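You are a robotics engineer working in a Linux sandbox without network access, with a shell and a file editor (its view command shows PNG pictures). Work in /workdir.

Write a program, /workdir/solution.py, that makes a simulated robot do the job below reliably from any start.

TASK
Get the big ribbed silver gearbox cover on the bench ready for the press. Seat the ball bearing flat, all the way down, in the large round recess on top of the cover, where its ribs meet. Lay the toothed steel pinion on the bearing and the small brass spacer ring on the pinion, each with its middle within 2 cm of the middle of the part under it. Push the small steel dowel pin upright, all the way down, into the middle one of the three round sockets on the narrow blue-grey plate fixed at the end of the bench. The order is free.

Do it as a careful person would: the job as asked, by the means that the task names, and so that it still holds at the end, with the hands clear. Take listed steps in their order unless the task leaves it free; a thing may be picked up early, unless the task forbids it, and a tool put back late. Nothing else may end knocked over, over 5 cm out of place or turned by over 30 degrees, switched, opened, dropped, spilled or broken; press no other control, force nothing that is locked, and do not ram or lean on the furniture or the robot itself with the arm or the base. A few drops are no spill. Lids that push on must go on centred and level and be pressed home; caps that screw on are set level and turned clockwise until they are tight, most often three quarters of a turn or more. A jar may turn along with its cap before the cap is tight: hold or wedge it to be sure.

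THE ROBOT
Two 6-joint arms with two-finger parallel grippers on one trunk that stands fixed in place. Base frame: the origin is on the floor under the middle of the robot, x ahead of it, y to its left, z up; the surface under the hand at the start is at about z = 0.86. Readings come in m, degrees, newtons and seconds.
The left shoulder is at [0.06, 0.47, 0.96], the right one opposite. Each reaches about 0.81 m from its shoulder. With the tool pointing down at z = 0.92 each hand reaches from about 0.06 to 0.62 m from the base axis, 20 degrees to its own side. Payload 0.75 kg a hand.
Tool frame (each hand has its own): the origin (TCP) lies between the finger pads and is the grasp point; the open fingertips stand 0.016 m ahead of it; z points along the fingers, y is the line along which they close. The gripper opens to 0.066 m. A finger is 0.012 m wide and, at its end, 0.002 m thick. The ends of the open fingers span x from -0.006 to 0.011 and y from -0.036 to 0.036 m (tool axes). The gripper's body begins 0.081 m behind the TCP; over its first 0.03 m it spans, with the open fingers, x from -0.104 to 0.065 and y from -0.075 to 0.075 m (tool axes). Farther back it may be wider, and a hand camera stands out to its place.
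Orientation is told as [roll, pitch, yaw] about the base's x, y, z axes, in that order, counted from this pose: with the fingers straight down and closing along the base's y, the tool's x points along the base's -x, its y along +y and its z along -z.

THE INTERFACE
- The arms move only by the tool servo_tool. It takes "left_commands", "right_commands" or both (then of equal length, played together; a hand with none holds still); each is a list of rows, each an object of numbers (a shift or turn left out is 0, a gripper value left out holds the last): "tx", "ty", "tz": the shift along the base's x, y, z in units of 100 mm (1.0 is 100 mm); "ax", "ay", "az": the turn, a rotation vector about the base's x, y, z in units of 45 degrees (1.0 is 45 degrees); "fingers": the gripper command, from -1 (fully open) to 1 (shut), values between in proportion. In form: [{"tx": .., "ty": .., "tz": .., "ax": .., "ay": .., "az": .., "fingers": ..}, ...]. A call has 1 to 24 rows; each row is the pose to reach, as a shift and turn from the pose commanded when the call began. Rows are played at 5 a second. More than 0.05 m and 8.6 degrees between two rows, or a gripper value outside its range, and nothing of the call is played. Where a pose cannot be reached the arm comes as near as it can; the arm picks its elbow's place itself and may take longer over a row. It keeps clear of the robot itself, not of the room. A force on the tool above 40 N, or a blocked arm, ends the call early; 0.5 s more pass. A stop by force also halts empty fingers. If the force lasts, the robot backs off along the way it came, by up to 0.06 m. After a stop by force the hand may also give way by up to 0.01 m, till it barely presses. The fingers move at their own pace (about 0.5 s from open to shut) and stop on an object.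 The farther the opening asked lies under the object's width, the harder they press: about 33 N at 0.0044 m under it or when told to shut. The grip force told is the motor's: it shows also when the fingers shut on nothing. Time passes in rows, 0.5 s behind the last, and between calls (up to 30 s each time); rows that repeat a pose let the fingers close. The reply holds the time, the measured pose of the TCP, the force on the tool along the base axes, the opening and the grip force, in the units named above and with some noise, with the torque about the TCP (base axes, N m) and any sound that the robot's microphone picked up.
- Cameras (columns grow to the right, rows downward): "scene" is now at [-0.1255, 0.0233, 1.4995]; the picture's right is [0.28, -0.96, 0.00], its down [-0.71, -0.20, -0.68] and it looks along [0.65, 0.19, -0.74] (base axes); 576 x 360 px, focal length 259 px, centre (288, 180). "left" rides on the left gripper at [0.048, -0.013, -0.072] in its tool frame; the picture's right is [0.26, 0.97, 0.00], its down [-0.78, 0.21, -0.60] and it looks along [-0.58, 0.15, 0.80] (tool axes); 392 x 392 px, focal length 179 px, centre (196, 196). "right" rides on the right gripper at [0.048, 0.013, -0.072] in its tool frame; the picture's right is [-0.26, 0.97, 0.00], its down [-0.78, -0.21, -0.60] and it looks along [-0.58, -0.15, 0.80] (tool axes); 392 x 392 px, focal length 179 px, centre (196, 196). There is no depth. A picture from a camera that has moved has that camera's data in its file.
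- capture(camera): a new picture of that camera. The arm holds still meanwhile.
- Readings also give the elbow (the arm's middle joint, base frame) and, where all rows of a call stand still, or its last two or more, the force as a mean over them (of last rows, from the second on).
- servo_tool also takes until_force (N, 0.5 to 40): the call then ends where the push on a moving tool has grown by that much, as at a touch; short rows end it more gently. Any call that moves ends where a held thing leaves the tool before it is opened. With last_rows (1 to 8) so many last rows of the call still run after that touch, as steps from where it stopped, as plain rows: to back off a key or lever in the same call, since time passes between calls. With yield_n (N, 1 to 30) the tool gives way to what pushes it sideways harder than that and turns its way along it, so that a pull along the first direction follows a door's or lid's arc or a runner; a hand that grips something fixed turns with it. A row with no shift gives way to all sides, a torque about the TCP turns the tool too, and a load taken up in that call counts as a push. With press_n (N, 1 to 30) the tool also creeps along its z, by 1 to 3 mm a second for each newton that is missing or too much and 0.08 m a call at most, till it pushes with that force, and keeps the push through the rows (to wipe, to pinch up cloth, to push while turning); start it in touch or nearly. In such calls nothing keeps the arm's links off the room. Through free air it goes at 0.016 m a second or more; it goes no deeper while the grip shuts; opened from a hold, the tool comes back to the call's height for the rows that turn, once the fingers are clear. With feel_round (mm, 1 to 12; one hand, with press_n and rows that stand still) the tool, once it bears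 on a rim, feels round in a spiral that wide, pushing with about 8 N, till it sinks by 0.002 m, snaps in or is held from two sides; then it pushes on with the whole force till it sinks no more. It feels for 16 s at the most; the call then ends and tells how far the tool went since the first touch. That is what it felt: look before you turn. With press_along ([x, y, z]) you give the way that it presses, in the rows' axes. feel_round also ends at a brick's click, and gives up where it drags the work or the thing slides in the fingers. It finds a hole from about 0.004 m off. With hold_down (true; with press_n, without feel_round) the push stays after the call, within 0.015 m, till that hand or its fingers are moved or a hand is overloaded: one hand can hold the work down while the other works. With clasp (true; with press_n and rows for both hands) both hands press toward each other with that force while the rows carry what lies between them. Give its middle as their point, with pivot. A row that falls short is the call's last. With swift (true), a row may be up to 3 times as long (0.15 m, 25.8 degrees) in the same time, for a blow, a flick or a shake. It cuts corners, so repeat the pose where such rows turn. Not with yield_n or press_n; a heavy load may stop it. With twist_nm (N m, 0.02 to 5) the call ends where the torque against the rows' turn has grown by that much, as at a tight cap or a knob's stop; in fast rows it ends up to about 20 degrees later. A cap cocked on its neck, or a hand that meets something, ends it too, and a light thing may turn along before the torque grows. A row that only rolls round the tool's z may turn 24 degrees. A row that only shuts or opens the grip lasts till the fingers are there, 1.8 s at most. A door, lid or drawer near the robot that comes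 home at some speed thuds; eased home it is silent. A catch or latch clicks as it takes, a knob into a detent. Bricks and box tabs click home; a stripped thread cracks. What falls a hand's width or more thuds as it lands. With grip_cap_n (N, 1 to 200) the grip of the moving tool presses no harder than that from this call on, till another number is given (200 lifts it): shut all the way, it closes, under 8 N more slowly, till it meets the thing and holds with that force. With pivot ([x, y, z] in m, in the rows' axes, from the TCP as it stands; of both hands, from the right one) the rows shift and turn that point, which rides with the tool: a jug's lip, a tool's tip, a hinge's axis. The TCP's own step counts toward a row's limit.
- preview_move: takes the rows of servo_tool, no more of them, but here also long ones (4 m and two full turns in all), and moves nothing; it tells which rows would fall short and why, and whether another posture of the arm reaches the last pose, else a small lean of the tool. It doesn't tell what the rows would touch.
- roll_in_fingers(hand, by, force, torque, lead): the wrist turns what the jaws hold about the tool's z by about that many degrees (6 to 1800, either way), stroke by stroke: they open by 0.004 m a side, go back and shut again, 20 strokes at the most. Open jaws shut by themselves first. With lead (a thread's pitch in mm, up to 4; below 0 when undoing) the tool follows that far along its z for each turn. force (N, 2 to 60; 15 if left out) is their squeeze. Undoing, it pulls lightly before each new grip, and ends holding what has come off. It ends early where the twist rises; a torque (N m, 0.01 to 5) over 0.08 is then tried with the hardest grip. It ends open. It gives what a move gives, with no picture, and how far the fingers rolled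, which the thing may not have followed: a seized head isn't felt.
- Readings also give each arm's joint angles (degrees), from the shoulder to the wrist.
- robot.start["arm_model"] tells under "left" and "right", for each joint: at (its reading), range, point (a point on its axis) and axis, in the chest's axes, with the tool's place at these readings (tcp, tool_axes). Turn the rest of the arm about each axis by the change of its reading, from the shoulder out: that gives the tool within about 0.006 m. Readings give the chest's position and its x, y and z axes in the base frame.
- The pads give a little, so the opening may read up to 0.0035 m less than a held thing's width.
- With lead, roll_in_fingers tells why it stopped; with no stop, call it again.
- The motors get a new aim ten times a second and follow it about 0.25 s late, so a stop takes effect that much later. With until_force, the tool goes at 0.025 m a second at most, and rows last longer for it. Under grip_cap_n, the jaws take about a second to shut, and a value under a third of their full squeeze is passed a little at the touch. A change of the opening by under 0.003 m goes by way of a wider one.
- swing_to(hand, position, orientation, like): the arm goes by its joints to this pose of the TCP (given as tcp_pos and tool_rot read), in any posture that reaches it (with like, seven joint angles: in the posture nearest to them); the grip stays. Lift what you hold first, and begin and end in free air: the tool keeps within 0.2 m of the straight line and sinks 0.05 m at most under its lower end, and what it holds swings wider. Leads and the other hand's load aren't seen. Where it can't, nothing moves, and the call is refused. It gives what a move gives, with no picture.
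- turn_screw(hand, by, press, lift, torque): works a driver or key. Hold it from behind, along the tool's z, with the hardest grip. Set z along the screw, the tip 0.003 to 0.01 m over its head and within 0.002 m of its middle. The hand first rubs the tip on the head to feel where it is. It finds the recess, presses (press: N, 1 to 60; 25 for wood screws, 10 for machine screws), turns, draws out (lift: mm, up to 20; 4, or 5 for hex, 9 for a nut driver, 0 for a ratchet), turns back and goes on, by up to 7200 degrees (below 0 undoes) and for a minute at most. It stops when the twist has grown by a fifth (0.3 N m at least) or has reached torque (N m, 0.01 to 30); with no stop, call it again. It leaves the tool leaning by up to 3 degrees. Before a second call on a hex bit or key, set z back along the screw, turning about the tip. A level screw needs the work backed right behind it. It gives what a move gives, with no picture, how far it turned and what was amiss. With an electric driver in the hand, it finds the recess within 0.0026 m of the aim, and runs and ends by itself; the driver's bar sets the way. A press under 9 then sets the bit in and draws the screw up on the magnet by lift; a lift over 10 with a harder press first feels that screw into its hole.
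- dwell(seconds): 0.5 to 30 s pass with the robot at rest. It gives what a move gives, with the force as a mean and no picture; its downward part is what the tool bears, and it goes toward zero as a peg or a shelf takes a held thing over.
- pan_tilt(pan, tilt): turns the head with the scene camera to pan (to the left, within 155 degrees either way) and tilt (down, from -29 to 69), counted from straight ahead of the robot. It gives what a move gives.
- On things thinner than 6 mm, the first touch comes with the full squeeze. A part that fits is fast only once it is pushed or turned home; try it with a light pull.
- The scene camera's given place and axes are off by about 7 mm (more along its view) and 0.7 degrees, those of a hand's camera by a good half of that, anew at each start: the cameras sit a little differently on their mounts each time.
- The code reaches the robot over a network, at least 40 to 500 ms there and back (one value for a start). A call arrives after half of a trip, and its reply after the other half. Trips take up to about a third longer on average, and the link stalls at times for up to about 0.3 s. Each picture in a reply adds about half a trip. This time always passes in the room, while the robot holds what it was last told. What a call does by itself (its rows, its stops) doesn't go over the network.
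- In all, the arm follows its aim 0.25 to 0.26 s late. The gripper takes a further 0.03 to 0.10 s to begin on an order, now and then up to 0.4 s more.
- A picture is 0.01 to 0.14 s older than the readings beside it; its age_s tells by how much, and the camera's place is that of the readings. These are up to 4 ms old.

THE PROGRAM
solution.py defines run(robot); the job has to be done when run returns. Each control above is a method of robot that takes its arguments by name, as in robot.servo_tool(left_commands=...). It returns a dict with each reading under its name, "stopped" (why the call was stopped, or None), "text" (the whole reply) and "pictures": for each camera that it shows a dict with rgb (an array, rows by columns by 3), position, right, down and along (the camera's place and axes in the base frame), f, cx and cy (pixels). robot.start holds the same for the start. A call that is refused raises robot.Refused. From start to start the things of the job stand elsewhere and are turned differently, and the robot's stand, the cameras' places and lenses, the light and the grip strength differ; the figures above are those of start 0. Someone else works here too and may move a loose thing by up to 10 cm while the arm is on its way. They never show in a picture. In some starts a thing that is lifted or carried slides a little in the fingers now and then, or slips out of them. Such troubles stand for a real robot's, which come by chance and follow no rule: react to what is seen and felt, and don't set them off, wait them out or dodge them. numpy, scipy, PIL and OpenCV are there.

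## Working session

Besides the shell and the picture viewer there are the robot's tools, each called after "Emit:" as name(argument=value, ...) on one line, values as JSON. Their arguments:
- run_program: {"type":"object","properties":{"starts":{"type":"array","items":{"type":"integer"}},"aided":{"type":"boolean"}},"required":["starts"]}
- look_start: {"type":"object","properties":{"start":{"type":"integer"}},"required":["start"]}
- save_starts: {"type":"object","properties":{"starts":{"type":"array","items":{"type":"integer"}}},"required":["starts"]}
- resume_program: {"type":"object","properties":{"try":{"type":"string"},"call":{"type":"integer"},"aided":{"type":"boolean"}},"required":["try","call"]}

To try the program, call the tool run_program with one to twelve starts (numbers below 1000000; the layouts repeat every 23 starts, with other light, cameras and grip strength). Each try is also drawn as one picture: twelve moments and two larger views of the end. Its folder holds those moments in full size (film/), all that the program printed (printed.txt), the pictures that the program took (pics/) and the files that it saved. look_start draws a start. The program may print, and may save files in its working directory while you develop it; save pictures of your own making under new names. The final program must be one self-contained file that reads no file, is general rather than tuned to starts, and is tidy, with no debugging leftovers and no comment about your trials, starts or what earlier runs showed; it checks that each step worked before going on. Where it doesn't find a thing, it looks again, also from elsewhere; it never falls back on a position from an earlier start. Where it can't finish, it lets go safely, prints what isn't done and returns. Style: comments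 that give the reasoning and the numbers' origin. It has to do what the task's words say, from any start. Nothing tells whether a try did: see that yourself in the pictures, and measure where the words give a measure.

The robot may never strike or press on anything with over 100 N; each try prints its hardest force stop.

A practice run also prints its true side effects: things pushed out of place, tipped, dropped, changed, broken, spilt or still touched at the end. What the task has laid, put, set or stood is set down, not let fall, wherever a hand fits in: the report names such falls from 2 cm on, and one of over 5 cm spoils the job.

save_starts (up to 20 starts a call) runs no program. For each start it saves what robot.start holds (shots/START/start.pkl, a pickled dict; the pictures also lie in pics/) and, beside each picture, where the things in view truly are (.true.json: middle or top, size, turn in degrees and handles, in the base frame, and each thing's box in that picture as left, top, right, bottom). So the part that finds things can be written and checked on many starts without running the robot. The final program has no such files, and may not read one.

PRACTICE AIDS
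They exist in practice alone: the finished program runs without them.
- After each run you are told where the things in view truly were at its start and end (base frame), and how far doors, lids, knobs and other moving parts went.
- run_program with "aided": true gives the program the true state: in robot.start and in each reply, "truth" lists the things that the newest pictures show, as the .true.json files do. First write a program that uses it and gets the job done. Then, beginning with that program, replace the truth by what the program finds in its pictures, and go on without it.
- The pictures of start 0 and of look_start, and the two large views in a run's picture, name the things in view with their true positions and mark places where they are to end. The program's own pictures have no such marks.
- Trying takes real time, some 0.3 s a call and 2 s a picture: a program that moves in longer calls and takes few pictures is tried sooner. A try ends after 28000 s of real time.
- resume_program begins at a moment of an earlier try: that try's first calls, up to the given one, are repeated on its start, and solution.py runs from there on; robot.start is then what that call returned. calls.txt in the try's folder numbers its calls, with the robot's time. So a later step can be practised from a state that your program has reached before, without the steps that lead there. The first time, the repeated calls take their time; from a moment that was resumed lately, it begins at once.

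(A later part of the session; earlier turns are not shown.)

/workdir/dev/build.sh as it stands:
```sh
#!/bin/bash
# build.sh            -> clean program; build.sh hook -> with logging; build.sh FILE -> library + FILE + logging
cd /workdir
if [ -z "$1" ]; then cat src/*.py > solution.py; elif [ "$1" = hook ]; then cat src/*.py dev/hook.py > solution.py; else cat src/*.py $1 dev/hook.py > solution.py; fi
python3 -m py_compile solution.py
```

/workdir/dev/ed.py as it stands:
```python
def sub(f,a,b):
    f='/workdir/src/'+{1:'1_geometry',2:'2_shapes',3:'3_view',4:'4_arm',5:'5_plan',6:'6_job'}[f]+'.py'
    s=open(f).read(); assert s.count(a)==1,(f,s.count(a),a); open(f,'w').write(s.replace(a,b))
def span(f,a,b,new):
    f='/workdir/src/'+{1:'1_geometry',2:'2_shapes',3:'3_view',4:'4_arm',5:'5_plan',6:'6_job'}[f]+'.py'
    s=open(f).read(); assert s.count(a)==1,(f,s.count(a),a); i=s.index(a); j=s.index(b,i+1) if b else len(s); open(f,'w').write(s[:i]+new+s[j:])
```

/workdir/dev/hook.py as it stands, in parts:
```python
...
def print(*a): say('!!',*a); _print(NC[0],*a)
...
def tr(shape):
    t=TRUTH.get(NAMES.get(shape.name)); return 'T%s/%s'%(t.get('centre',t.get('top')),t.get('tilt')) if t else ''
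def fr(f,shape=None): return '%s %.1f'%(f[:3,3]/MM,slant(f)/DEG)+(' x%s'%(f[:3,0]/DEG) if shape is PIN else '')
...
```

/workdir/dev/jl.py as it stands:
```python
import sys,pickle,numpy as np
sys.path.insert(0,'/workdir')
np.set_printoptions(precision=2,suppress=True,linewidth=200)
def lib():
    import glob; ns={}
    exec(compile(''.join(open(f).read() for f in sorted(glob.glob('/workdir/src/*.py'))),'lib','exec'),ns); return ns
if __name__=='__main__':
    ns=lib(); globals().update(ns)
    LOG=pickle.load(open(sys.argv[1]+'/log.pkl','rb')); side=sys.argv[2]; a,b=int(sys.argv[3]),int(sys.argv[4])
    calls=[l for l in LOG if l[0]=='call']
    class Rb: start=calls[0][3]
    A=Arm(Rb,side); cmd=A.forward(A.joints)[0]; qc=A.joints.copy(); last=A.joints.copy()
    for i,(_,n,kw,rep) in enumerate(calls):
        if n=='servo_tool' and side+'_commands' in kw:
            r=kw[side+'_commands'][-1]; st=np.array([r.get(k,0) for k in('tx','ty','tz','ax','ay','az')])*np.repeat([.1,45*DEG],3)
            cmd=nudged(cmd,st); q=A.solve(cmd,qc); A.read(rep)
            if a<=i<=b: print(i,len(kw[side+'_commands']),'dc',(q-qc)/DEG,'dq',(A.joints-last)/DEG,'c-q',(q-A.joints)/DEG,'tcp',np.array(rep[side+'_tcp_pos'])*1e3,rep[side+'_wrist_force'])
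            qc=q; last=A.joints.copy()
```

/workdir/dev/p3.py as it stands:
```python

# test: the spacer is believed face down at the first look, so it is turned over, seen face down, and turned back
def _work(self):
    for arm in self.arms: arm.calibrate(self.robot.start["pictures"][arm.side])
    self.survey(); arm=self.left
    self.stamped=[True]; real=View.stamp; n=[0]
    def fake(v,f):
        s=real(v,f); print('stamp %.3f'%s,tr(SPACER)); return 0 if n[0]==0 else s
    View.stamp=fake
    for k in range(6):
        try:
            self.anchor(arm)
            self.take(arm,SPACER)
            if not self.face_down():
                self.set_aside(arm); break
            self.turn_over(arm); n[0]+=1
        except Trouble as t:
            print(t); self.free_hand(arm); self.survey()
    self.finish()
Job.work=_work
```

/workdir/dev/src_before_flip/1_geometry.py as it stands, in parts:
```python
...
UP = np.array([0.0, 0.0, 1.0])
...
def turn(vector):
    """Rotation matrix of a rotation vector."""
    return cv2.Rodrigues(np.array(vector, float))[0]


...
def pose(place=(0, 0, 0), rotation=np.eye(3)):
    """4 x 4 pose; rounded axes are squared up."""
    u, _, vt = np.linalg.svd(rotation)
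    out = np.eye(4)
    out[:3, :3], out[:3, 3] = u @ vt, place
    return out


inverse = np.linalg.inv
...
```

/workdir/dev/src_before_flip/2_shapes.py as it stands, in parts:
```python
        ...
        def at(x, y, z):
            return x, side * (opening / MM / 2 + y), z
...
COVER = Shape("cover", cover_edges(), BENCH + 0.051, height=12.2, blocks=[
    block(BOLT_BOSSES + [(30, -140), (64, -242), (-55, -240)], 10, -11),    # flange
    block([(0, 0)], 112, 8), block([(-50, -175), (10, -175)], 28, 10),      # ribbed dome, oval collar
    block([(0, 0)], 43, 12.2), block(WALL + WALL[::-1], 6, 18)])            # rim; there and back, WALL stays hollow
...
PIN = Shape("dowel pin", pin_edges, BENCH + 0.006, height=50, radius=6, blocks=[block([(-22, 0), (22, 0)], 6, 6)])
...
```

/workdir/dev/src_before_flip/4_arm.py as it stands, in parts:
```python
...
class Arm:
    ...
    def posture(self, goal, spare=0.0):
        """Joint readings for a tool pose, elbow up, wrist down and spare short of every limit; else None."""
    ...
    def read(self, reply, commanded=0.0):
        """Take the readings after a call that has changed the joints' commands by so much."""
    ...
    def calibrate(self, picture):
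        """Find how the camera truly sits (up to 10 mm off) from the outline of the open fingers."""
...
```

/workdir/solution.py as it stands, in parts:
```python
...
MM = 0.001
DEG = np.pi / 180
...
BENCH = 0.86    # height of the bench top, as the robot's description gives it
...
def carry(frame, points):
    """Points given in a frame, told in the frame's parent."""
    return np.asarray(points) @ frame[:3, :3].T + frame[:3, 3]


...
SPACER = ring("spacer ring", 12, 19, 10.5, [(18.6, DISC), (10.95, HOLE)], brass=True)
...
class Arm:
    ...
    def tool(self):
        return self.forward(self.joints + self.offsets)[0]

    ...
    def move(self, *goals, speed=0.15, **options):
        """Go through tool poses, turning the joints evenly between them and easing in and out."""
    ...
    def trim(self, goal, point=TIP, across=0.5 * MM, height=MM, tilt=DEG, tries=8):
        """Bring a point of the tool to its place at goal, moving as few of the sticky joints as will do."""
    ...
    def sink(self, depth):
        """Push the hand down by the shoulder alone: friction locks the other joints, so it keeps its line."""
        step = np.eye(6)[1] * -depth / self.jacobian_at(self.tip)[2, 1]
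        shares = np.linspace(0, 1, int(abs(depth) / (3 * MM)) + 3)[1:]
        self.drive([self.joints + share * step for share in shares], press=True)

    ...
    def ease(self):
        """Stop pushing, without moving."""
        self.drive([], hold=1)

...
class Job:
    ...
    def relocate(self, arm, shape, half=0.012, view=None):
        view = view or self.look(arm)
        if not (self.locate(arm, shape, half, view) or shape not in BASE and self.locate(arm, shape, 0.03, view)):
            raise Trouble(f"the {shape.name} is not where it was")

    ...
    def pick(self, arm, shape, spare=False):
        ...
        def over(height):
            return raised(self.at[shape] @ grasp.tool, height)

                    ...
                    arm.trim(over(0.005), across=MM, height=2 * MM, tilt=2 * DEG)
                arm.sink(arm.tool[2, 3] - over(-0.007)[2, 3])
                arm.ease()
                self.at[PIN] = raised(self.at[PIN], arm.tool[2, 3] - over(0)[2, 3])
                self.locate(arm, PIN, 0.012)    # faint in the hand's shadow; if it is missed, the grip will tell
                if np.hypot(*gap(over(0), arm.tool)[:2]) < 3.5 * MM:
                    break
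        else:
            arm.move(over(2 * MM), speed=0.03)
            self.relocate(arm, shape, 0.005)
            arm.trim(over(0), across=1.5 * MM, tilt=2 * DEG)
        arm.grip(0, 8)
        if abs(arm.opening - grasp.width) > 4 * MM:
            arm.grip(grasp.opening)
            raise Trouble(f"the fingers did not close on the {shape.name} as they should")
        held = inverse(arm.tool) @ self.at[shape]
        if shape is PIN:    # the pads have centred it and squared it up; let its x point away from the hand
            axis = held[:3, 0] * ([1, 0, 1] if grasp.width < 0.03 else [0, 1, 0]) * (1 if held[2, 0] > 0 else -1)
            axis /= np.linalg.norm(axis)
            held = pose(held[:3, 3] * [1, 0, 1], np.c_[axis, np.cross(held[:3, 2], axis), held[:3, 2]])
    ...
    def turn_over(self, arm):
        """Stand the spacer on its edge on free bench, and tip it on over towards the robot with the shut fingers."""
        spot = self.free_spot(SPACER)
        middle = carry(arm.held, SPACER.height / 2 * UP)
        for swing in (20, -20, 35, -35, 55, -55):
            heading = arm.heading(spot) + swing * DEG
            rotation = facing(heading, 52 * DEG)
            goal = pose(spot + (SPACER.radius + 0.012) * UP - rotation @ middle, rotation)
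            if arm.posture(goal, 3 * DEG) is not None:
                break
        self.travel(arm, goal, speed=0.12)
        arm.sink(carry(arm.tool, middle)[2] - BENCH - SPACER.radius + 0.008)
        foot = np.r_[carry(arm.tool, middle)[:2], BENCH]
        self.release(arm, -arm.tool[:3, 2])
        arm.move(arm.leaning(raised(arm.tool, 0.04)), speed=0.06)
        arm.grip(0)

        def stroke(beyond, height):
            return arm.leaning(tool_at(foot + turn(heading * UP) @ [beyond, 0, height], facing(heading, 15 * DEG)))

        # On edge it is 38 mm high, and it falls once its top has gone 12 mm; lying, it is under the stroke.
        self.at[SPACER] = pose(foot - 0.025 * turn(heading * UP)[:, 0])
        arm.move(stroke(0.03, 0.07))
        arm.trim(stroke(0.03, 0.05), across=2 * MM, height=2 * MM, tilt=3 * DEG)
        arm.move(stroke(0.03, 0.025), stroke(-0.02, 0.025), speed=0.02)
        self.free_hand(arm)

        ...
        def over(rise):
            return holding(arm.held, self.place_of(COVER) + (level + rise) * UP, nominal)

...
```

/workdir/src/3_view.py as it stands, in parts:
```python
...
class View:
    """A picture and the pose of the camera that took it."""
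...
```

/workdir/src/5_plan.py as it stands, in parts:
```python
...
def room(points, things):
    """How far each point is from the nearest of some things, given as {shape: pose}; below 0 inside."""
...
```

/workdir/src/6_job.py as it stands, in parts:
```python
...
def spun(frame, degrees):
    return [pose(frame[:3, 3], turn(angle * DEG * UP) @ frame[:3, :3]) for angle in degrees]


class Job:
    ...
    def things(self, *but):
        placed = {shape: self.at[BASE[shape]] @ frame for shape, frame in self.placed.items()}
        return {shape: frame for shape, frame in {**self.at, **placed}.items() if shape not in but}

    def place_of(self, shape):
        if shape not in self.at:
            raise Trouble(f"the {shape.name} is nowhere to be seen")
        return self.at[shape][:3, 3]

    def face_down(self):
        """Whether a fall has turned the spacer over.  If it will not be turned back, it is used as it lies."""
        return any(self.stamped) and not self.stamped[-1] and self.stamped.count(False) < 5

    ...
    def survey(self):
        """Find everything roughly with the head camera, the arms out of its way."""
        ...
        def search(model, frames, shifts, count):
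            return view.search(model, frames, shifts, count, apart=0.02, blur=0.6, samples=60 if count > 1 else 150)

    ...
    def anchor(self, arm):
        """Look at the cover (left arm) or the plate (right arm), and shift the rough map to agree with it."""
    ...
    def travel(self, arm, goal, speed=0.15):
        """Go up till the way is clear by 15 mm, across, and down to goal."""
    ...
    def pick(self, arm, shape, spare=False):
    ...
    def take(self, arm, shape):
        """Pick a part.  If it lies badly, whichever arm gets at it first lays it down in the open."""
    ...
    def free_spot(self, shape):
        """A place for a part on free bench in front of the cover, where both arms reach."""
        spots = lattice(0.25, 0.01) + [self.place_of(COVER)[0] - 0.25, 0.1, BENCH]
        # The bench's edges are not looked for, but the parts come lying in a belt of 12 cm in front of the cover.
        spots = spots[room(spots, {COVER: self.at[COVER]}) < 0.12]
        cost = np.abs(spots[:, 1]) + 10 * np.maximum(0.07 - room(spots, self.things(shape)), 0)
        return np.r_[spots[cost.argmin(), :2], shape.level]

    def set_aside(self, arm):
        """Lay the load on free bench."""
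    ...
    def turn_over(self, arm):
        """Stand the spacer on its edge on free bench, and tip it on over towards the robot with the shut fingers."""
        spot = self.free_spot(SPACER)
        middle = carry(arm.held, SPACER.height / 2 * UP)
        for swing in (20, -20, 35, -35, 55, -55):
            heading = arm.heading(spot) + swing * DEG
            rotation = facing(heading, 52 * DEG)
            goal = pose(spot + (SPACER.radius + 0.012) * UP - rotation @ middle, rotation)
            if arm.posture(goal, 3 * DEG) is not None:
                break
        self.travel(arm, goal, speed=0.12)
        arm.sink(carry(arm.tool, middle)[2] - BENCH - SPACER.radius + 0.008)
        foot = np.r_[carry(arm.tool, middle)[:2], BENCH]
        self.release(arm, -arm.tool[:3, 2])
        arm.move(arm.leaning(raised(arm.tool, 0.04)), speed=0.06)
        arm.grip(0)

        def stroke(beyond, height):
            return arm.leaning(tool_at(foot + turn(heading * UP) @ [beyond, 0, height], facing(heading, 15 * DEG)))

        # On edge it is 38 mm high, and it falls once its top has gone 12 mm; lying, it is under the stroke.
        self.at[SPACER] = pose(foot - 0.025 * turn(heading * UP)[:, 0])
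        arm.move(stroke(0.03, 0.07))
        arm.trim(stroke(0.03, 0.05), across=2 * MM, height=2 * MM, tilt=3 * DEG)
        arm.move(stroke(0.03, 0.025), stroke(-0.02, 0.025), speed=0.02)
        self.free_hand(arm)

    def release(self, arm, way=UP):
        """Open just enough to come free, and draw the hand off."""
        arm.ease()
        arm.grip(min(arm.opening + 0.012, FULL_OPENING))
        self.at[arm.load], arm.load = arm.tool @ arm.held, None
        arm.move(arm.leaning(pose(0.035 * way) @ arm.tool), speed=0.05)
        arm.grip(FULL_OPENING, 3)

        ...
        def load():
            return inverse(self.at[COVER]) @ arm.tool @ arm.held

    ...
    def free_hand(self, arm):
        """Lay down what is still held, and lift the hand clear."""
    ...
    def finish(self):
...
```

```bash
cd /workdir; cat > /tmp/t.py <<'E'
import glob,re,collections
S=collections.defaultdict(list)
for f in sorted(glob.glob('runs/03[3457]_*/trace.txt')):
    L=open(f).read().split('\n'); shape=None; last=None; fit=None
    for l in L:
        m=re.search(r'grasp (\w+)',l)
        if m: shape=m.group(1)
        if ' trim ' in l: last=l
        if ' fit ' in l: fit=l
        if 'grip w' in l and shape and shape!='dowel':
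            S[shape].append((f[5:17],re.sub(' +',' ',last),re.search(r' d (\[.*?\])',fit).group(1),re.search(r'w ([\d.]+)',l).group(1),l.split('tip')[1])); shape=None
for s in ['spacer']:
    print(s)
    for x in S[s]: print(*x)
for s in S:
    print(s,collections.Counter(int(x[1].split('trim')[1].split()[0]) for x in S[s]).most_common())
E
python3 /tmp/t.py
```

```text
spacer
033_start10/  86 trim 8 left [ 0.1 0.2 -2.4 1.1 0.5 -0.4] [ 1.1 -2.4 -2.2  0.1  0.1  3. ] 35.0  [311.8 -30.7 866.2]
033_start11/  93 trim 2 left [-0.5 0.5 -0.2 0.2 0.1 -0.2] [ 0.   0.1  0.2 -0.  -0.   0. ] 36.7  [279.5  59.1 865. ]
033_start14/  95 trim 3 left [ 0.3 0.1 -0.8 0.8 0.5 -1.9] [ 1.1 -2.6 -2.   0.1  0.2  0.4] 35.4  [279.8  59.7 864.5]
033_start15/ 100 trim 3 left [ 0.5 -0.5 -0.6 0.8 0.2 0.1] [ 0.3 -0.4 -0.  -0.1 -0.   0.1] 37.2  [336.1 -39.5 865.3]
033_start2/t  84 trim 8 left [ 0.1 -0.3 -1.5 0.4 0.4 0.2] [ 0.4 -0.4 -0.  -0.  -0.1 -0. ] 36.1  [371.3  27.8 865.9]
033_start8/t  79 trim 1 left [ 0.8 0.7 -0.6 0.9 0.3 -0.2] [ 2.2 -2.3 -2.1  0.1  0.2  0.1] 36.4  [377.8  -9.  865.4]
033_start9/t  84 trim 0 left [ 0.6 -0.8 -0.4 -0.1 -0.2 0.1] [ 0.4 -0.3  0.4 -0.  -0.1  0. ] 36.2  [368.8 -82.6 865.4]
034_start12/ 126 trim 1 left [-0.5 0.3 -0.3 -0.1 -0. 0.4] [-0.6 -0.  -0.1 -0.1 -0.1  0. ] 37.0  [325.5  57.8 865.3]
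034_start13/ 101 trim 1 left [ 1. 0.8 -0.3 0.6 -0.1 0.1] [ 0.6 -1.2 -0.8  0.1  0.  -0. ] 35.6  [228.7  91.1 864.9]
034_start16/  80 trim 2 left [ 0.9 -0.1 -0.9 0.2 -0.1 0. ] [-0.3 -0.1 -0.3 -0.   0.1  0. ] 36.7  [ 299.4 -117.   865.1]
034_start17/  81 trim 7 left [ 0.6 -0.8 -0.7 1.1 0.1 -0.5] [ 0.  -1.2  0.3 -0.1  0.  -0. ] 35.9  [311.7 -71.4 865.9]
034_start19/  83 trim 8 left [ 1.1 -0.2 -2. 1.6 1.9 -3.5] [ 1.5 -3.2 -3.1  0.1  0.2 -1.5] 36.9  [288.1 -93.8 865.9]
034_start20/  93 trim 2 left [ 0.2 -1. -0.8 -0.1 0.1 -0.1] [ 0.3  0.1 -0.1 -0.  -0.1 -0. ] 36.1  [322.7  -6.  866.2]
034_start21/  97 trim 2 left [-0.6 -0.9 0.4 -0.1 0. -0.3] [ 0.  -0.2  0.3 -0.1  0.  -0. ] 36.1  [280.  156.6 864.4]
034_start3/t  81 trim 8 left [-0.2 0.7 -1.5 0.2 0.2 -0.4] [ 1.8 -0.8 -1.7  0.1  0.1  0.1] 37.0  [368.  130.3 865.5]
034_start7/t  75 trim 1 left [ 0.2 0.6 0.9 0.7 -0.2 2.2] [ 1.3 -2.3 -2.4  0.1  0.1  5.1] 35.1  [251.9 -72.8 863.2]
034_start7/t 100 trim 1 left [-0.1 0.4 0. 0.1 0.2 -0.5] [ 1.2 -0.8 -1.  -0.  -0.   0. ] 36.2  [339.9  17.3 864.1]
035_start17/  94 trim 1 left [ 0.6 -0.5 -0.6 0.5 0.1 0.5] [-0.3 -0.5  0.1 -0.1  0.1 -0. ] 36.3  [311.5 -72.4 866.2]
035_start18/  87 trim 8 left [-0.7 0.2 -2.4 1.2 0.6 0.1] [ 1.6 -2.6 -2.2  0.1  0.1 -0.2] 35.5  [363.1  -9.3 866.1]
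035_start32/  85 trim 1 left [ 0.1 -0.7 -0.8 0.8 0.6 -0.4] [ 0.1 -0.5 -0.2  0.1  0.  -0. ] 36.1  [369.8 -84.3 865.7]
035_start32/ 107 trim 1 left [ 1.4 -0.3 -0.3 0.1 0.2 -1. ] [ 1.1  0.3  0.3  0.1 -0.1  0. ] 36.4  [374.4 -90.8 866.4]
035_start33/  76 trim 4 left [ 0.9 -0.8 -0.3 0.4 -0.1 0.6] [ 1.1 -0.7 -1.   0.1 -0.1 -0.1] 36.3  [306.7 -30.3 865. ]
035_start34/  77 trim 2 left [ 0.6 -0.7 -0.7 -0.2 0.1 -0.5] [-0.4 -0.2  0.3  0.  -0.1  0. ] 36.7  [277.4  60.2 865.3]
035_start35/  87 trim 1 left [ 0.2 0.5 -0.6 0.3 -0. 0.4] [ 0.1 -0.3  0.2  0.1 -0.2  0.1] 36.7  [321.3  57.1 865.8]
035_start36/  97 trim 1 left [-0.2 -0.5 -0.6 0.1 -0.2 0.9] [ 0.5 -0.8 -1.1  0.1 -0.1  1.1] 35.7  [228.6  94.3 864.9]
035_start37/  98 trim 1 left [-1.1 -0.6 0.6 0.4 0.5 -1.5] [ 1.5 -1.3 -2.   0.2  0.  -2.5] 36.0  [281.9  63.3 863.5]
035_start37/ 124 trim 1 left [ 0.2 0.2 -0.3 0.7 0.1 0.2] [ 1.5 -2.1 -1.9  0.1  0.2  0.1] 36.7  [284.5  55.7 865.5]
035_start38/ 110 trim 3 left [ 0.9 -0.3 -0.8 -0.4 -0.5 -0.1] [ 0.6  0.  -0.4 -0.1  0.   0.1] 37.0  [380.3  44.5 865.7]
035_start39/  83 trim 2 left [ 0. -1.2 0.2 0.1 0. -0.1] [ 0.2 -0.6 -0.  -0.   0.1  0. ] 36.8  [ 299.8 -115.5  864.1]
035_start40/  86 trim 3 left [ 0.1 -0.2 -0.6 0.3 0.3 -0.4] [ 0.2 -0.4  0.4 -0.1  0.1 -0. ] 36.4  [310.7 -70.3 865.5]
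035_start41/  85 trim 8 left [-0.1 -0.4 -1.6 0.7 0.8 -1.2] [ 1.5 -2.6 -2.3  0.1  0.2  0.2] 35.8  [360.8  -8.2 865.5]
037_start103 107 trim 8 left [-0.7 0.7 -4.3 -0.1 -0.2 1.4] [-0.5 -1.1 -0.4  0.  -0.1 -0. ] 36.5  [285.2  52.7 869.2]
037_start42/  99 trim 1 left [-1.1 0.1 -0.5 1. 0.3 3.6] [ 2.1 -1.7 -2.9  0.1  0.1  6.3] 36.6  [343.  -66.2 865. ]
037_start43/  81 trim 8 left [ 0.5 0.2 -1.4 0.7 0.4 0.3] [ 0.3 -0.2  0.3 -0.1  0.1  0. ] 36.3  [322.9  -8.1 866. ]
037_start44/  74 trim 0 left [ 0.7 -1.1 -0.3 -0.3 -0.1 -0.2] [ 0.7  0.2  0.  -0.   0.   0. ] 35.7  [313.5  82.5 865.8]
037_start45/ 114 trim 3 left [ 1. 0.8 -0. -0. -0.2 0.2] [ 0.1 -0.2 -0.1 -0.1  0.1 -0. ] 36.6  [231.4  33.1 864.5]
037_start46/  89 trim 3 left [-0.4 0.2 -0.8 0.9 0.7 -1.8] [ 1.2 -2.9 -2.8  0.2  0.2  0.3] 36.7  [264.2 -57.4 864.6]
037_start46/ 113 trim 1 left [-0.2 -0.4 -0.6 1.1 0.5 -0.5] [ 1.4 -2.5 -2.1  0.1  0.1 -0.1] 36.6  [264.2 -59.1 865.5]
037_start47/  83 trim 1 left [ 1.3 0.7 -0.3 1. 0.2 2.4] [ 1.7 -2.3 -2.2  0.1  0.1  4.9] 35.7  [290.7  35.  864.6]
037_start48/ 123 trim 1 left [ 0.5 0.4 -0.7 0.3 0.1 -0.2] [ 0.  -0.   0.1  0.  -0.1 -0. ] 36.0  [369.8  26.2 865.7]
037_start48/ 150 trim 1 left [-0.3 -0.1 -0.4 0.5 0.6 -0.1] [ 1.4 -1.1 -1.8  0.2  0.1 -0.1] 36.6  [374.8  48.5 864.5]
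037_start49/  91 trim 1 left [-0.6 1.1 -0.8 0.5 0.9 -0.1] [ 1.9 -0.8 -1.6  0.1  0.1  0.1] 36.8  [365.  131.3 864.9]
037_start50/  78 trim 1 left [-0. -0.4 0.8 0.4 0.2 -0.5] [ 1.7 -1.3 -1.2 -0.   0.1  0.1] 35.0  [370.    4.9 864.1]
037_start51/  80 trim 5 left [ 0.2 -1.1 -0.9 0.2 0.5 -2.1] [ 1.3 -2.6 -2.6  0.   0.2 -1.6] 36.7  [299.6 -62.  864.7]
037_start52/  83 trim 8 left [-0. 0.1 -1.6 0.7 -0. 1. ] [ 1.8 -1.1 -2.4  0.3  0.1 -0.1] 35.8  [283.   13.9 865.4]
ball [(1, 26), (2, 11), (0, 4), (3, 1), (4, 1), (7, 1)]
pinion [(1, 28), (0, 7), (2, 7), (5, 1)]
spacer [(1, 19), (8, 9), (2, 6), (3, 6), (0, 2), (7, 1), (4, 1), (5, 1)]
```

```bash
cd /workdir; for r in runs/038_start5* runs/039_start5*; do grep -H -E "sink|anchor" $r/trace.txt | cut -c6-130 | head -8; done
```

```text
038_start53/trace.txt:  6 anchor left [ 0.  -0.   0.1 -1.7  0.2 -0.2] sd [1.5 1.2 2.  0.5 0.9 2. ]
038_start53/trace.txt: 26    sink 19.4 -> 10.5 [-1.5, 5.9, 7.1]
038_start53/trace.txt: 40 anchor left [ 0.  -0.3  0.5 -1.9  0.1  0.1] sd [1.5 1.2 2.  0.4 0.8 1.7]
038_start53/trace.txt: 61    sink 22.8 -> 14.5 [-2.8, 5.8, 9.0]
038_start53/trace.txt: 78 anchor left [ 0.  -0.  -0.1 -1.9  0.3 -0. ] sd [1.6 1.2 1.9 0.4 0.8 1.5]
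038_start53/trace.txt: 97    sink 23.3 -> 13.6 [-3.5, 6.7, 8.8]
038_start54/trace.txt:  7 anchor left [ 0.   0.  -0.6  3.6 -1.6  0.4] sd [1.5 1.3 2.  0.4 0.9 2. ]
038_start54/trace.txt: 25    sink 17.3 -> 7.9 [-3.6, 10.3, 9.4]
038_start54/trace.txt: 38 anchor left [ 0.   0.1 -0.7  3.6 -1.5  0.6] sd [1.5 1.2 2.  0.4 0.9 1.7]
038_start54/trace.txt: 62    sink 21.6 -> 10.0 [-4.0, 7.8, 9.2]
038_start54/trace.txt: 77 anchor left [ 0.   1.  -2.4  3.6 -0.8  0.5] sd [1.6 1.1 1.8 0.4 0.8 1.6]
038_start54/trace.txt: 95 anchor left [ 0.   1.1 -2.3  3.6 -0.8  0.5] sd [1.6 1.1 1.8 0.4 0.8 1.6]
038_start54/trace.txt:113 anchor left [ 0.   1.1 -2.3  3.6 -0.9  0.5] sd [1.6 1.1 1.8 0.3 0.8 1.6]
038_start54/trace.txt:131 anchor left [ 0.   1.1 -2.3  3.7 -0.9  0.5] sd [1.6 1.1 1.8 0.3 0.8 1.6]
038_start55/trace.txt:  6 anchor left [ 0.   0.1 -0.5 -2.1 -1.3 -0.2] sd [1.5 1.3 2.  0.4 0.8 2. ]
038_start55/trace.txt: 30    sink 16.5 -> 7.4 [-3.3, 10.2, 9.4]
038_start55/trace.txt: 43 anchor left [ 0.  -0.5  0.5 -2.3 -1.6  0.7] sd [1.5 1.1 1.9 0.4 0.8 1.6]
038_start55/trace.txt: 68    sink 20.4 -> 8.6 [-2.2, 10.6, 9.0]
038_start55/trace.txt: 82 anchor left [ 0.   0.2 -0.8 -2.4 -1.1  1.3] sd [1.6 1.  1.7 0.4 0.7 1.5]
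038_start55/trace.txt:103    sink 22.4 -> 12.5 [-3.4, 2.8, 8.9]
038_start59/trace.txt:  6 anchor left [ 0.  -0.2  0.4 -6.7  1.5 -0.7] sd [1.5 1.3 2.  0.4 0.8 2. ]
038_start59/trace.txt: 26    sink 19.6 -> 10.5 [-2.2, 12.3, 8.8]
038_start59/trace.txt: 44 anchor left [ 0.   1.1 -1.4 -6.9  2.2  0.1] sd [1.5 0.9 1.3 0.4 0.5 1.7]
038_start59/trace.txt: 62    sink 18.6 -> 7.7 [-3.3, 6.1, 9.4]
038_start59/trace.txt: 77 anchor left [ 0.   1.  -1.4 -7.   2.3  0.4] sd [1.6 0.8 1.3 0.4 0.5 1.5]
038_start59/trace.txt: 93    sink 23.6 -> 13.9 [-3.5, 7.4, 10.0]
039_start54/trace.txt:  7 anchor left [ 0.  -0.  -0.6  3.6 -1.6  0.4] sd [1.5 1.3 2.  0.4 0.9 2. ]
039_start54/trace.txt: 33    sink 16.0 -> 6.2 [-3.5, 8.7, 9.7]
039_start54/trace.txt: 47 anchor left [ 0.   0.1 -0.9  3.6 -1.3  0.7] sd [1.5 1.2 2.  0.4 0.9 1.7]
039_start54/trace.txt: 77 anchor left [ 0.   1.  -2.3  3.6 -0.7  0.7] sd [1.6 1.2 1.9 0.4 0.8 1.5]
039_start54/trace.txt: 97    sink 23.6 -> 10.1 [-1.5, 3.5, 9.9]
039_start54/trace.txt:113 anchor left [ 0.   1.7 -3.5  3.6 -0.3  0.6] sd [1.6 1.1 1.8 0.4 0.7 1.4]
039_start54/trace.txt:127 anchor left [ 0.   1.8 -3.5  3.7 -0.4  0.6] sd [1.6 1.1 1.8 0.3 0.7 1.4]
039_start54/trace.txt:156    sink 23.4 -> 14.9 [-0.4, 1.6, 8.0]
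039_start56/trace.txt:  6 anchor left [ 0.  -0.3  0.3  0.1  1.1  0. ] sd [1.5 1.2 2.  0.4 0.9 2. ]
039_start56/trace.txt: 29    sink 18.6 -> 7.9 [-3.2, 12.7, 10.1]
039_start56/trace.txt: 45 anchor left [ 0.  -0.2  0.  -0.1  1.4  1. ] sd [1.5 1.2 2.  0.4 0.8 1.8]
039_start56/trace.txt: 72    sink 25.9 -> 13.3 [-2.8, 10.9, 10.3]
039_start56/trace.txt: 86 anchor left [ 0.   0.4 -1.1 -0.2  1.9  1.8] sd [1.6 1.2 1.9 0.4 0.8 1.6]
039_start56/trace.txt:110    sink 23.5 -> 13.9 [-7.0, 13.3, 8.5]
039_start57/trace.txt:  6 anchor left [ 0.  -0.1  0.2 -2.2  0.5 -0.2] sd [1.5 1.2 2.  0.4 0.9 2. ]
039_start57/trace.txt: 29    sink 16.7 -> 5.8 [-3.4, 10.5, 8.6]
039_start57/trace.txt: 44 anchor left [ 0.   0.8 -1.3 -2.3  1.3  0.5] sd [1.5 1.  1.5 0.4 0.6 1.7]
039_start57/trace.txt: 68    sink 20.0 -> 7.7 [-3.7, 7.6, 10.0]
039_start57/trace.txt: 83 anchor left [ 0.   1.1 -1.8 -2.4  1.5  1. ] sd [1.6 0.9 1.5 0.4 0.6 1.5]
039_start57/trace.txt: 99    sink 24.7 -> 15.2 [-6.8, 11.8, 7.4]
039_start58/trace.txt:  6 anchor left [ 0.  -0.  -0.2  3.5 -0.6  0.4] sd [1.5 1.3 2.  0.4 0.9 2. ]
039_start58/trace.txt: 29    sink 21.2 -> 5.2 [-6.7, 9.7, 15.9]
039_start58/trace.txt: 44 anchor left [ 0.   0.7 -1.5  3.4 -0.5  1.2] sd [1.5 1.1 1.8 0.4 0.7 1.8]
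039_start58/trace.txt: 65    sink 20.1 -> 6.7 [4.6, -0.9, -2.7]
039_start58/trace.txt: 79 anchor left [ 0.   1.1 -2.2  3.2 -0.4  2.2] sd [1.6 1.  1.7 0.4 0.7 1.7]
039_start58/trace.txt: 97 anchor left [ 0.   1.2 -2.2  3.1 -0.5  2.2] sd [1.6 1.  1.7 0.4 0.7 1.7]
039_start58/trace.txt:115 anchor left [ 0.   1.3 -2.2  3.1 -0.5  2.3] sd [1.6 1.  1.7 0.4 0.7 1.7]
039_start58/trace.txt:133 anchor left [ 0.   1.3 -2.2  3.1 -0.5  2.3] sd [1.6 1.  1.7 0.4 0.7 1.7]
```

```bash
cd /workdir/dev; cat > e.py <<'E'
from ed import *
sub(6,"""            arm.move(over(2 * MM), speed=0.03)
            self.relocate(arm, shape, 0.005)
            arm.trim(over(0), across=1.5 * MM, tilt=2 * DEG)
""","""            # The thin spacer can read 4 mm too low: a trim would then lean on the bench, a sink only touches it.
            short = 4 * MM * (shape is SPACER)
            arm.move(over(short + 2 * MM), speed=0.03)
            self.relocate(arm, shape, 0.005)
            arm.trim(over(short), across=1.5 * MM, tilt=2 * DEG)
            if short:
                arm.sink(arm.tool[2, 3] - over(0)[2, 3])
                arm.ease()
""")
sub(6,"""        arm.sink(carry(arm.tool, middle)[2] - BENCH - SPACER.radius + 0.008)
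""","""        arm.sink(carry(arm.tool, middle)[2] - BENCH - SPACER.radius + 0.002)    # a firm push would squeeze it out
""")
E
python3 e.py; cd ..; dev/build.sh dev/p3.py; wc -l solution.py
```

```text
1523 solution.py
```

Emit:
run_program(starts=[58,60,61,103], aided=true)

```text
start 58: the program ran to its end; ended at 247 s after 104 calls; force stops 0; side effects: none; picture: runs/040_start58/film.png
truly, at the start (base frame, m): ball bearing middle [0.308, 0.162, 0.868], turned 55.0 degrees; cover bearing seat top [0.57, 0.22, 0.911], turned -44.0 degrees; steel pinion middle [0.318, 0.404, 0.871], turned -134.0 degrees; twelve millimetre brass spacer middle [0.321, 0.066, 0.866], turned 10.0 degrees; dowel pin middle [0.445, -0.06, 0.866], turned -90.0 degrees; middle dowel socket top [0.63, -0.15, 0.868], turned -90.0 degrees; gearbox cover middle [0.575, 0.171, 0.895], turned -90.0 degrees
truly, at the end (base frame, m): ball bearing middle [0.308, 0.162, 0.868], turned 55.0 degrees; cover bearing seat top [0.57, 0.22, 0.911], turned -44.0 degrees; steel pinion middle [0.318, 0.404, 0.871], turned -134.0 degrees; twelve millimetre brass spacer middle [0.295, 0.015, 0.866], turned -33.0 degrees; dowel pin middle [0.445, -0.06, 0.866], turned -90.0 degrees; middle dowel socket top [0.63, -0.15, 0.868], turned -90.0 degrees; sponge middle [0.45, 0.55, 0.876]
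truly, parts that move: upper bench drawer slides from 0 (shut) to 380 (open) mm: 0 at the start, 0 to 0 on the way, 0 at the end; gauge plunger slides from 0 (shut) to 35 (open) mm: -0 at the start, -0 to -0 on the way, -0 at the end; lower bench drawer slides from 0 (shut) to 380 (open) mm: 0 at the start, 0 to 0 on the way, 0 at the end
8 stamp 0.135 T[0.321, 0.066, 0.866]/0
43 stamp 0.019 T[0.269, 0.026, 0.866]/180
82 stamp 0.134 T[0.27, 0.029, 0.866]/0
104 not done: ball bearing, pinion, spacer ring, dowel pin
calls 104 t 246 cpu 21

start 60: the program ran to its end; ended at 310 s after 129 calls; force stops 0; side effects: none; picture: runs/040_start60/film.png
truly, at the start (base frame, m): ball bearing middle [0.316, 0.212, 0.868], turned 164.0 degrees; cover bearing seat top [0.57, 0.22, 0.911], turned -44.0 degrees; steel pinion middle [0.345, 0.326, 0.871], turned -91.0 degrees; twelve millimetre brass spacer middle [0.283, 0.068, 0.866], turned 163.0 degrees; dowel pin middle [0.445, -0.06, 0.866], turned -90.0 degrees; middle dowel socket top [0.63, -0.15, 0.868], turned -90.0 degrees; gearbox cover middle [0.575, 0.171, 0.895], turned -90.0 degrees; upper bench drawer middle [0.439, 0.147, 0.713], slid to 0.0 (shut 0.0, open 0.38)
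truly, at the end (base frame, m): ball bearing middle [0.316, 0.212, 0.868], turned 164.0 degrees; cover bearing seat top [0.57, 0.22, 0.911], turned -44.0 degrees; steel pinion middle [0.345, 0.326, 0.871], turned -91.0 degrees; twelve millimetre brass spacer middle [0.327, 0.014, 0.866], turned 150.0 degrees; dowel pin middle [0.445, -0.06, 0.866], turned -90.0 degrees; middle dowel socket top [0.63, -0.15, 0.868], turned -90.0 degrees; sponge middle [0.45, 0.55, 0.876]
truly, parts that move: upper bench drawer slides from 0 (shut) to 380 (open) mm: 0 at the start, 0 to 0 on the way, 0 at the end; gauge plunger slides from 0 (shut) to 35 (open) mm: -0 at the start, -0 to -0 on the way, -0 at the end; lower bench drawer slides from 0 (shut) to 380 (open) mm: 0 at the start, 0 to 0 on the way, 0 at the end
8 stamp 0.192 T[0.283, 0.068, 0.866]/0
21 the left arm was stopped: stopped in row 8 (left hand): the held thing left the tool; the commanded pose is now the measured one
32 stamp 0.262 T[0.286, 0.071, 0.866]/0
69 stamp 0.021 T[0.306, 0.03, 0.866]/180
104 stamp 0.209 T[0.309, 0.032, 0.866]/0
129 not done: ball bearing, pinion, spacer ring, dowel pin
calls 129 t 310 cpu 30

start 61: the program ran to its end; ended at 277 s after 114 calls; force stops 0; side effects: none; picture: runs/040_start61/film.png
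truly, at the start (base frame, m): ball bearing middle [0.336, 0.08, 0.868], turned 111.0 degrees; cover bearing seat top [0.57, 0.22, 0.911], turned -44.0 degrees; steel pinion middle [0.318, 0.411, 0.871], turned 57.0 degrees; twelve millimetre brass spacer middle [0.341, -0.034, 0.866], turned -150.0 degrees; dowel pin middle [0.445, -0.06, 0.866], turned -90.0 degrees; middle dowel socket top [0.63, -0.15, 0.868], turned -90.0 degrees; gearbox cover middle [0.575, 0.171, 0.895], turned -90.0 degrees
truly, at the end (base frame, m): ball bearing middle [0.336, 0.08, 0.868], turned 111.0 degrees; cover bearing seat top [0.57, 0.22, 0.911], turned -44.0 degrees; steel pinion middle [0.318, 0.411, 0.871], turned 57.0 degrees; twelve millimetre brass spacer middle [0.338, -0.025, 0.866], turned -176.0 degrees; dowel pin middle [0.445, -0.06, 0.866], turned -90.0 degrees; middle dowel socket top [0.63, -0.15, 0.868], turned -90.0 degrees; sponge middle [0.45, 0.55, 0.876]
truly, parts that move: upper bench drawer slides from 0 (shut) to 380 (open) mm: 0 at the start, 0 to 0 on the way, 0 at the end; gauge plunger slides from 0 (shut) to 35 (open) mm: -0 at the start, -0 to -0 on the way, -0 at the end; lower bench drawer slides from 0 (shut) to 380 (open) mm: 0 at the start, 0 to 0 on the way, 0 at the end
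8 stamp 0.165 T[0.341, -0.034, 0.866]/0
13 the spacer ring is not where it was
23 stamp 0.201 T[0.375, 0.015, 0.866]/0
59 stamp 0.013 T[0.323, -0.011, 0.866]/180
92 stamp 0.167 T[0.318, -0.011, 0.866]/0
114 not done: ball bearing, pinion, spacer ring, dowel pin
calls 114 t 277 cpu 30

start 103: the program ran to its end; ended at 283 s after 123 calls; force stops 0; side effects: none; picture: runs/040_start103/film.png
truly, at the start (base frame, m): ball bearing middle [0.363, 0.16, 0.868], turned -86.0 degrees; cover bearing seat top [0.57, 0.22, 0.911], turned -44.0 degrees; steel pinion middle [0.333, 0.374, 0.871], turned 71.0 degrees; twelve millimetre brass spacer middle [0.271, 0.057, 0.866], turned 18.0 degrees; dowel pin middle [0.445, -0.06, 0.866], turned -90.0 degrees; middle dowel socket top [0.63, -0.15, 0.868], turned -90.0 degrees; gearbox cover middle [0.575, 0.171, 0.895], turned -90.0 degrees; sponge middle [0.45, 0.55, 0.876]; upper bench drawer middle [0.439, 0.147, 0.713], slid to 0.0 (shut 0.0, open 0.38)
truly, at the end (base frame, m): ball bearing middle [0.363, 0.16, 0.868], turned -86.0 degrees; cover bearing seat top [0.57, 0.22, 0.911], turned -44.0 degrees; steel pinion middle [0.333, 0.374, 0.871], turned 71.0 degrees; twelve millimetre brass spacer middle [0.309, 0.003, 0.866], turned 3.0 degrees; dowel pin middle [0.445, -0.06, 0.866], turned -90.0 degrees; middle dowel socket top [0.63, -0.15, 0.868], turned -90.0 degrees; sponge middle [0.45, 0.55, 0.876]
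truly, parts that move: upper bench drawer slides from 0 (shut) to 380 (open) mm: 0 at the start, 0 to 0 on the way, 0 at the end; gauge plunger slides from 0 (shut) to 35 (open) mm: -0 at the start, -0 to -0 on the way, -0 at the end; lower bench drawer slides from 0 (shut) to 380 (open) mm: 0 at the start, 0 to 0 on the way, 0 at the end
8 stamp 0.176 T[0.271, 0.057, 0.866]/0
53 stamp 0.004 T[0.281, 0.013, 0.866]/180
99 stamp 0.189 T[0.286, 0.019, 0.866]/0
123 not done: ball bearing, pinion, spacer ring, dowel pin
calls 123 t 283 cpu 21
```

```bash
cd /workdir/dev; cat > e.py <<'E'
from ed import *
sub(6,"""        spots = spots[room(spots, {COVER: self.at[COVER]}) < 0.12]
        cost = np.abs(spots[:, 1]) + 10 * np.maximum(0.07 - room(spots, self.things(shape)), 0)
""","""        away = room(spots, {COVER: self.at[COVER]})
        cost = np.abs(spots[:, 1]) + away + (away > 0.12) + 10 * np.maximum(0.07 - room(spots, self.things(shape)), 0)
""")
sub(6,"""            goal = pose(spot + (SPACER.radius + 0.012) * UP - rotation @ middle, rotation)
""","""            goal = pose(spot + turn(heading * UP) @ [0.015, 0, SPACER.radius + 0.012] - rotation @ middle, rotation)
""")
E
python3 e.py; cd ..; cat dev/p1.py; cat > /tmp/f.py <<'E'
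import sys,pickle,glob,json,re
sys.path.insert(0,'dev')
from jl import *
ns=lib(); globals().update(ns)
# free spots for the layouts, from the logged true poses
for d in sorted(glob.glob('runs/03[57]_*')):
    L=pickle.load(open(d+'/log.pkl','rb'))
    T={t['name']:t for t in L[0][3].get('truth') or []}
    if 'cover bearing seat' not in T or 'gearbox cover' not in T: continue
    c=T['cover bearing seat']; g=T['gearbox cover']
    j=Job.__new__(Job); j.placed={}
    j.at={COVER:pose(c['top'],turn((g.get('yaw',g.get('turn'))+90)*DEG*UP))}
    for s,n in((PIN,'dowel pin'),):
        if n in T: j.at[s]=pose(T[n]['centre'])
    s=j.free_spot(SPACER); print(d[5:],c['top'],g.get('yaw',g.get('turn')),s,'from edge %.3f'%(s[0]-c['top'][0]+.32),room(s[None],j.at))
E
python3 /tmp/f.py
```

```text
def run(robot):
    j=Job(robot)
    for a in j.arms: a.calibrate(robot.start["pictures"][a.side])
    j.survey(); arm=j.right
    j.anchor(j.left)
    for sh,d in ((BEARING,[.02,.09,0]),(SPACER,[-.03,-.09,0]),(PINION,[.06,-.07,0])):
        j.at[sh]=pose(d)@j.at[sh]
        try: j.find(j.left,sh); print('found',sh.name,fr(j.at[sh]),tr(sh))
        except Trouble as t: print(t)
    for n,(dx,dy,yaw) in enumerate([(-.16,-.3,90),(-.04,-.305,100),(-.2,-.16,150)]):
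        try:
            j.free_hand(arm)
            j.anchor(arm)
            if n==0: j.at[PIN]=pose([-.06,-.07,0])@j.at[PIN]
            j.pick(arm,PIN,spare=True)
            s=j.place_of(COVER)
            goals=[f@inverse(arm.held) for f in spun(pose([s[0]+dx,s[1]+dy,PIN.level+.015]),[yaw,yaw+180])]
            goals=[g for g in goals if arm.posture(g,2*DEG) is not None]
            if not goals: print('no goal'); continue
            j.travel(arm,goals[0]); arm.sink((arm.tool@arm.held)[2,3]-PIN.level+.01); j.release(arm)
            j.survey(); print('head',fr(j.at[PIN],PIN),tr(PIN),TRUTH['dowel pin']['yaw'])
            j.anchor(arm); j.take(arm,PIN); print('taken')
        except Trouble as t: print(t); j.free_hand(arm); j.survey()
    j.finish()
035_start17 [0.57, 0.22, 0.911] -90.0 [0.37 0.   0.86] from edge 0.120 [0.07]
035_start18 [0.57, 0.22, 0.911] -90.0 [0.37 0.   0.86] from edge 0.120 [0.07]
035_start32 [0.57, 0.22, 0.911] -90.0 [0.37 0.   0.86] from edge 0.120 [0.07]
035_start33 [0.57, 0.22, 0.911] -90.0 [0.37 0.   0.86] from edge 0.120 [0.07]
035_start34 [0.57, 0.22, 0.911] -90.0 [0.37 0.   0.86] from edge 0.120 [0.07]
035_start35 [0.57, 0.22, 0.911] -90.0 [0.37 0.   0.86] from edge 0.120 [0.07]
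035_start36 [0.52, 0.17, 0.911] -90.0 [0.31 0.   0.86] from edge 0.110 [0.08]
035_start37 [0.57, 0.22, 0.911] -90.0 [0.37 0.   0.86] from edge 0.120 [0.07]
035_start38 [0.57, 0.22, 0.911] -90.0 [0.37 0.   0.86] from edge 0.120 [0.07]
035_start39 [0.57, 0.22, 0.911] -90.0 [0.37 0.   0.86] from edge 0.120 [0.07]
035_start40 [0.57, 0.22, 0.911] -90.0 [0.37 0.   0.86] from edge 0.120 [0.07]
035_start41 [0.57, 0.22, 0.911] -90.0 [0.37 0.   0.86] from edge 0.120 [0.07]
037_start103 [0.57, 0.22, 0.911] -90.0 [0.37 0.   0.86] from edge 0.120 [0.07]
037_start42 [0.52, 0.22, 0.911] -90.0 [0.32 0.   0.86] from edge 0.120 [0.07]
037_start43 [0.57, 0.22, 0.911] -90.0 [0.37 0.   0.86] from edge 0.120 [0.07]
037_start44 [0.57, 0.22, 0.911] -90.0 [0.37 0.   0.86] from edge 0.120 [0.07]
037_start45 [0.52, 0.22, 0.911] -90.0 [0.32 0.   0.86] from edge 0.120 [0.07]
037_start46 [0.57, 0.22, 0.911] -90.0 [0.37 0.   0.86] from edge 0.120 [0.07]
037_start47 [0.57, 0.22, 0.911] -90.0 [0.37 0.   0.86] from edge 0.120 [0.07]
037_start48 [0.57, 0.22, 0.911] -90.0 [0.37 0.   0.86] from edge 0.120 [0.07]
037_start49 [0.57, 0.27, 0.911] -90.0 [0.35 0.01 0.86] from edge 0.100 [0.07]
037_start50 [0.57, 0.22, 0.911] -90.0 [0.37 0.   0.86] from edge 0.120 [0.07]
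037_start51 [0.57, 0.22, 0.911] -90.0 [0.37 0.   0.86] from edge 0.120 [0.07]
037_start52 [0.57, 0.22, 0.911] -90.0 [0.37 0.   0.86] from edge 0.120 [0.07]
```

```bash
cd /workdir; cat > dev/p4.py <<'E'

# test: turn-over twice, then the pin is laid badly and has to be set aside and retaken
def _work(self):
    j=self
    for arm in self.arms: arm.calibrate(self.robot.start["pictures"][arm.side])
    self.survey(); arm=self.left
    self.stamped=[True]; real=View.stamp; n=[0]
    def fake(v,f):
        s=real(v,f); print('stamp %.3f'%s,tr(SPACER)); return 0 if n[0]==0 else s
    View.stamp=fake
    for k in range(6):
        try:
            self.anchor(arm)
            self.take(arm,SPACER)
            if not self.face_down():
                self.set_aside(arm); break
            self.turn_over(arm); n[0]+=1
        except Trouble as t:
            print(t); self.free_hand(arm); self.survey()
    arm=j.right
    for n,(dx,dy,yaw) in enumerate([(-.04,-.305,100)]):
        try:
            j.free_hand(arm)
            j.anchor(arm)
            j.pick(arm,PIN,spare=True)
            s=j.place_of(COVER)
            goals=[f@inverse(arm.held) for f in spun(pose([s[0]+dx,s[1]+dy,PIN.level+.015]),[yaw,yaw+180])]
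            goals=[g for g in goals if arm.posture(g,2*DEG) is not None]
            if not goals: print('no goal'); continue
            j.travel(arm,goals[0]); arm.sink((arm.tool@arm.held)[2,3]-PIN.level+.01); j.release(arm)
            j.survey(); print('head',fr(j.at[PIN],PIN),tr(PIN),TRUTH['dowel pin']['yaw'])
            j.anchor(arm); j.take(arm,PIN); print('taken')
        except Trouble as t: print(t); j.free_hand(arm); j.survey()
    self.finish()
Job.work=_work
E
dev/build.sh dev/p4.py
```

```text
(no output)
```

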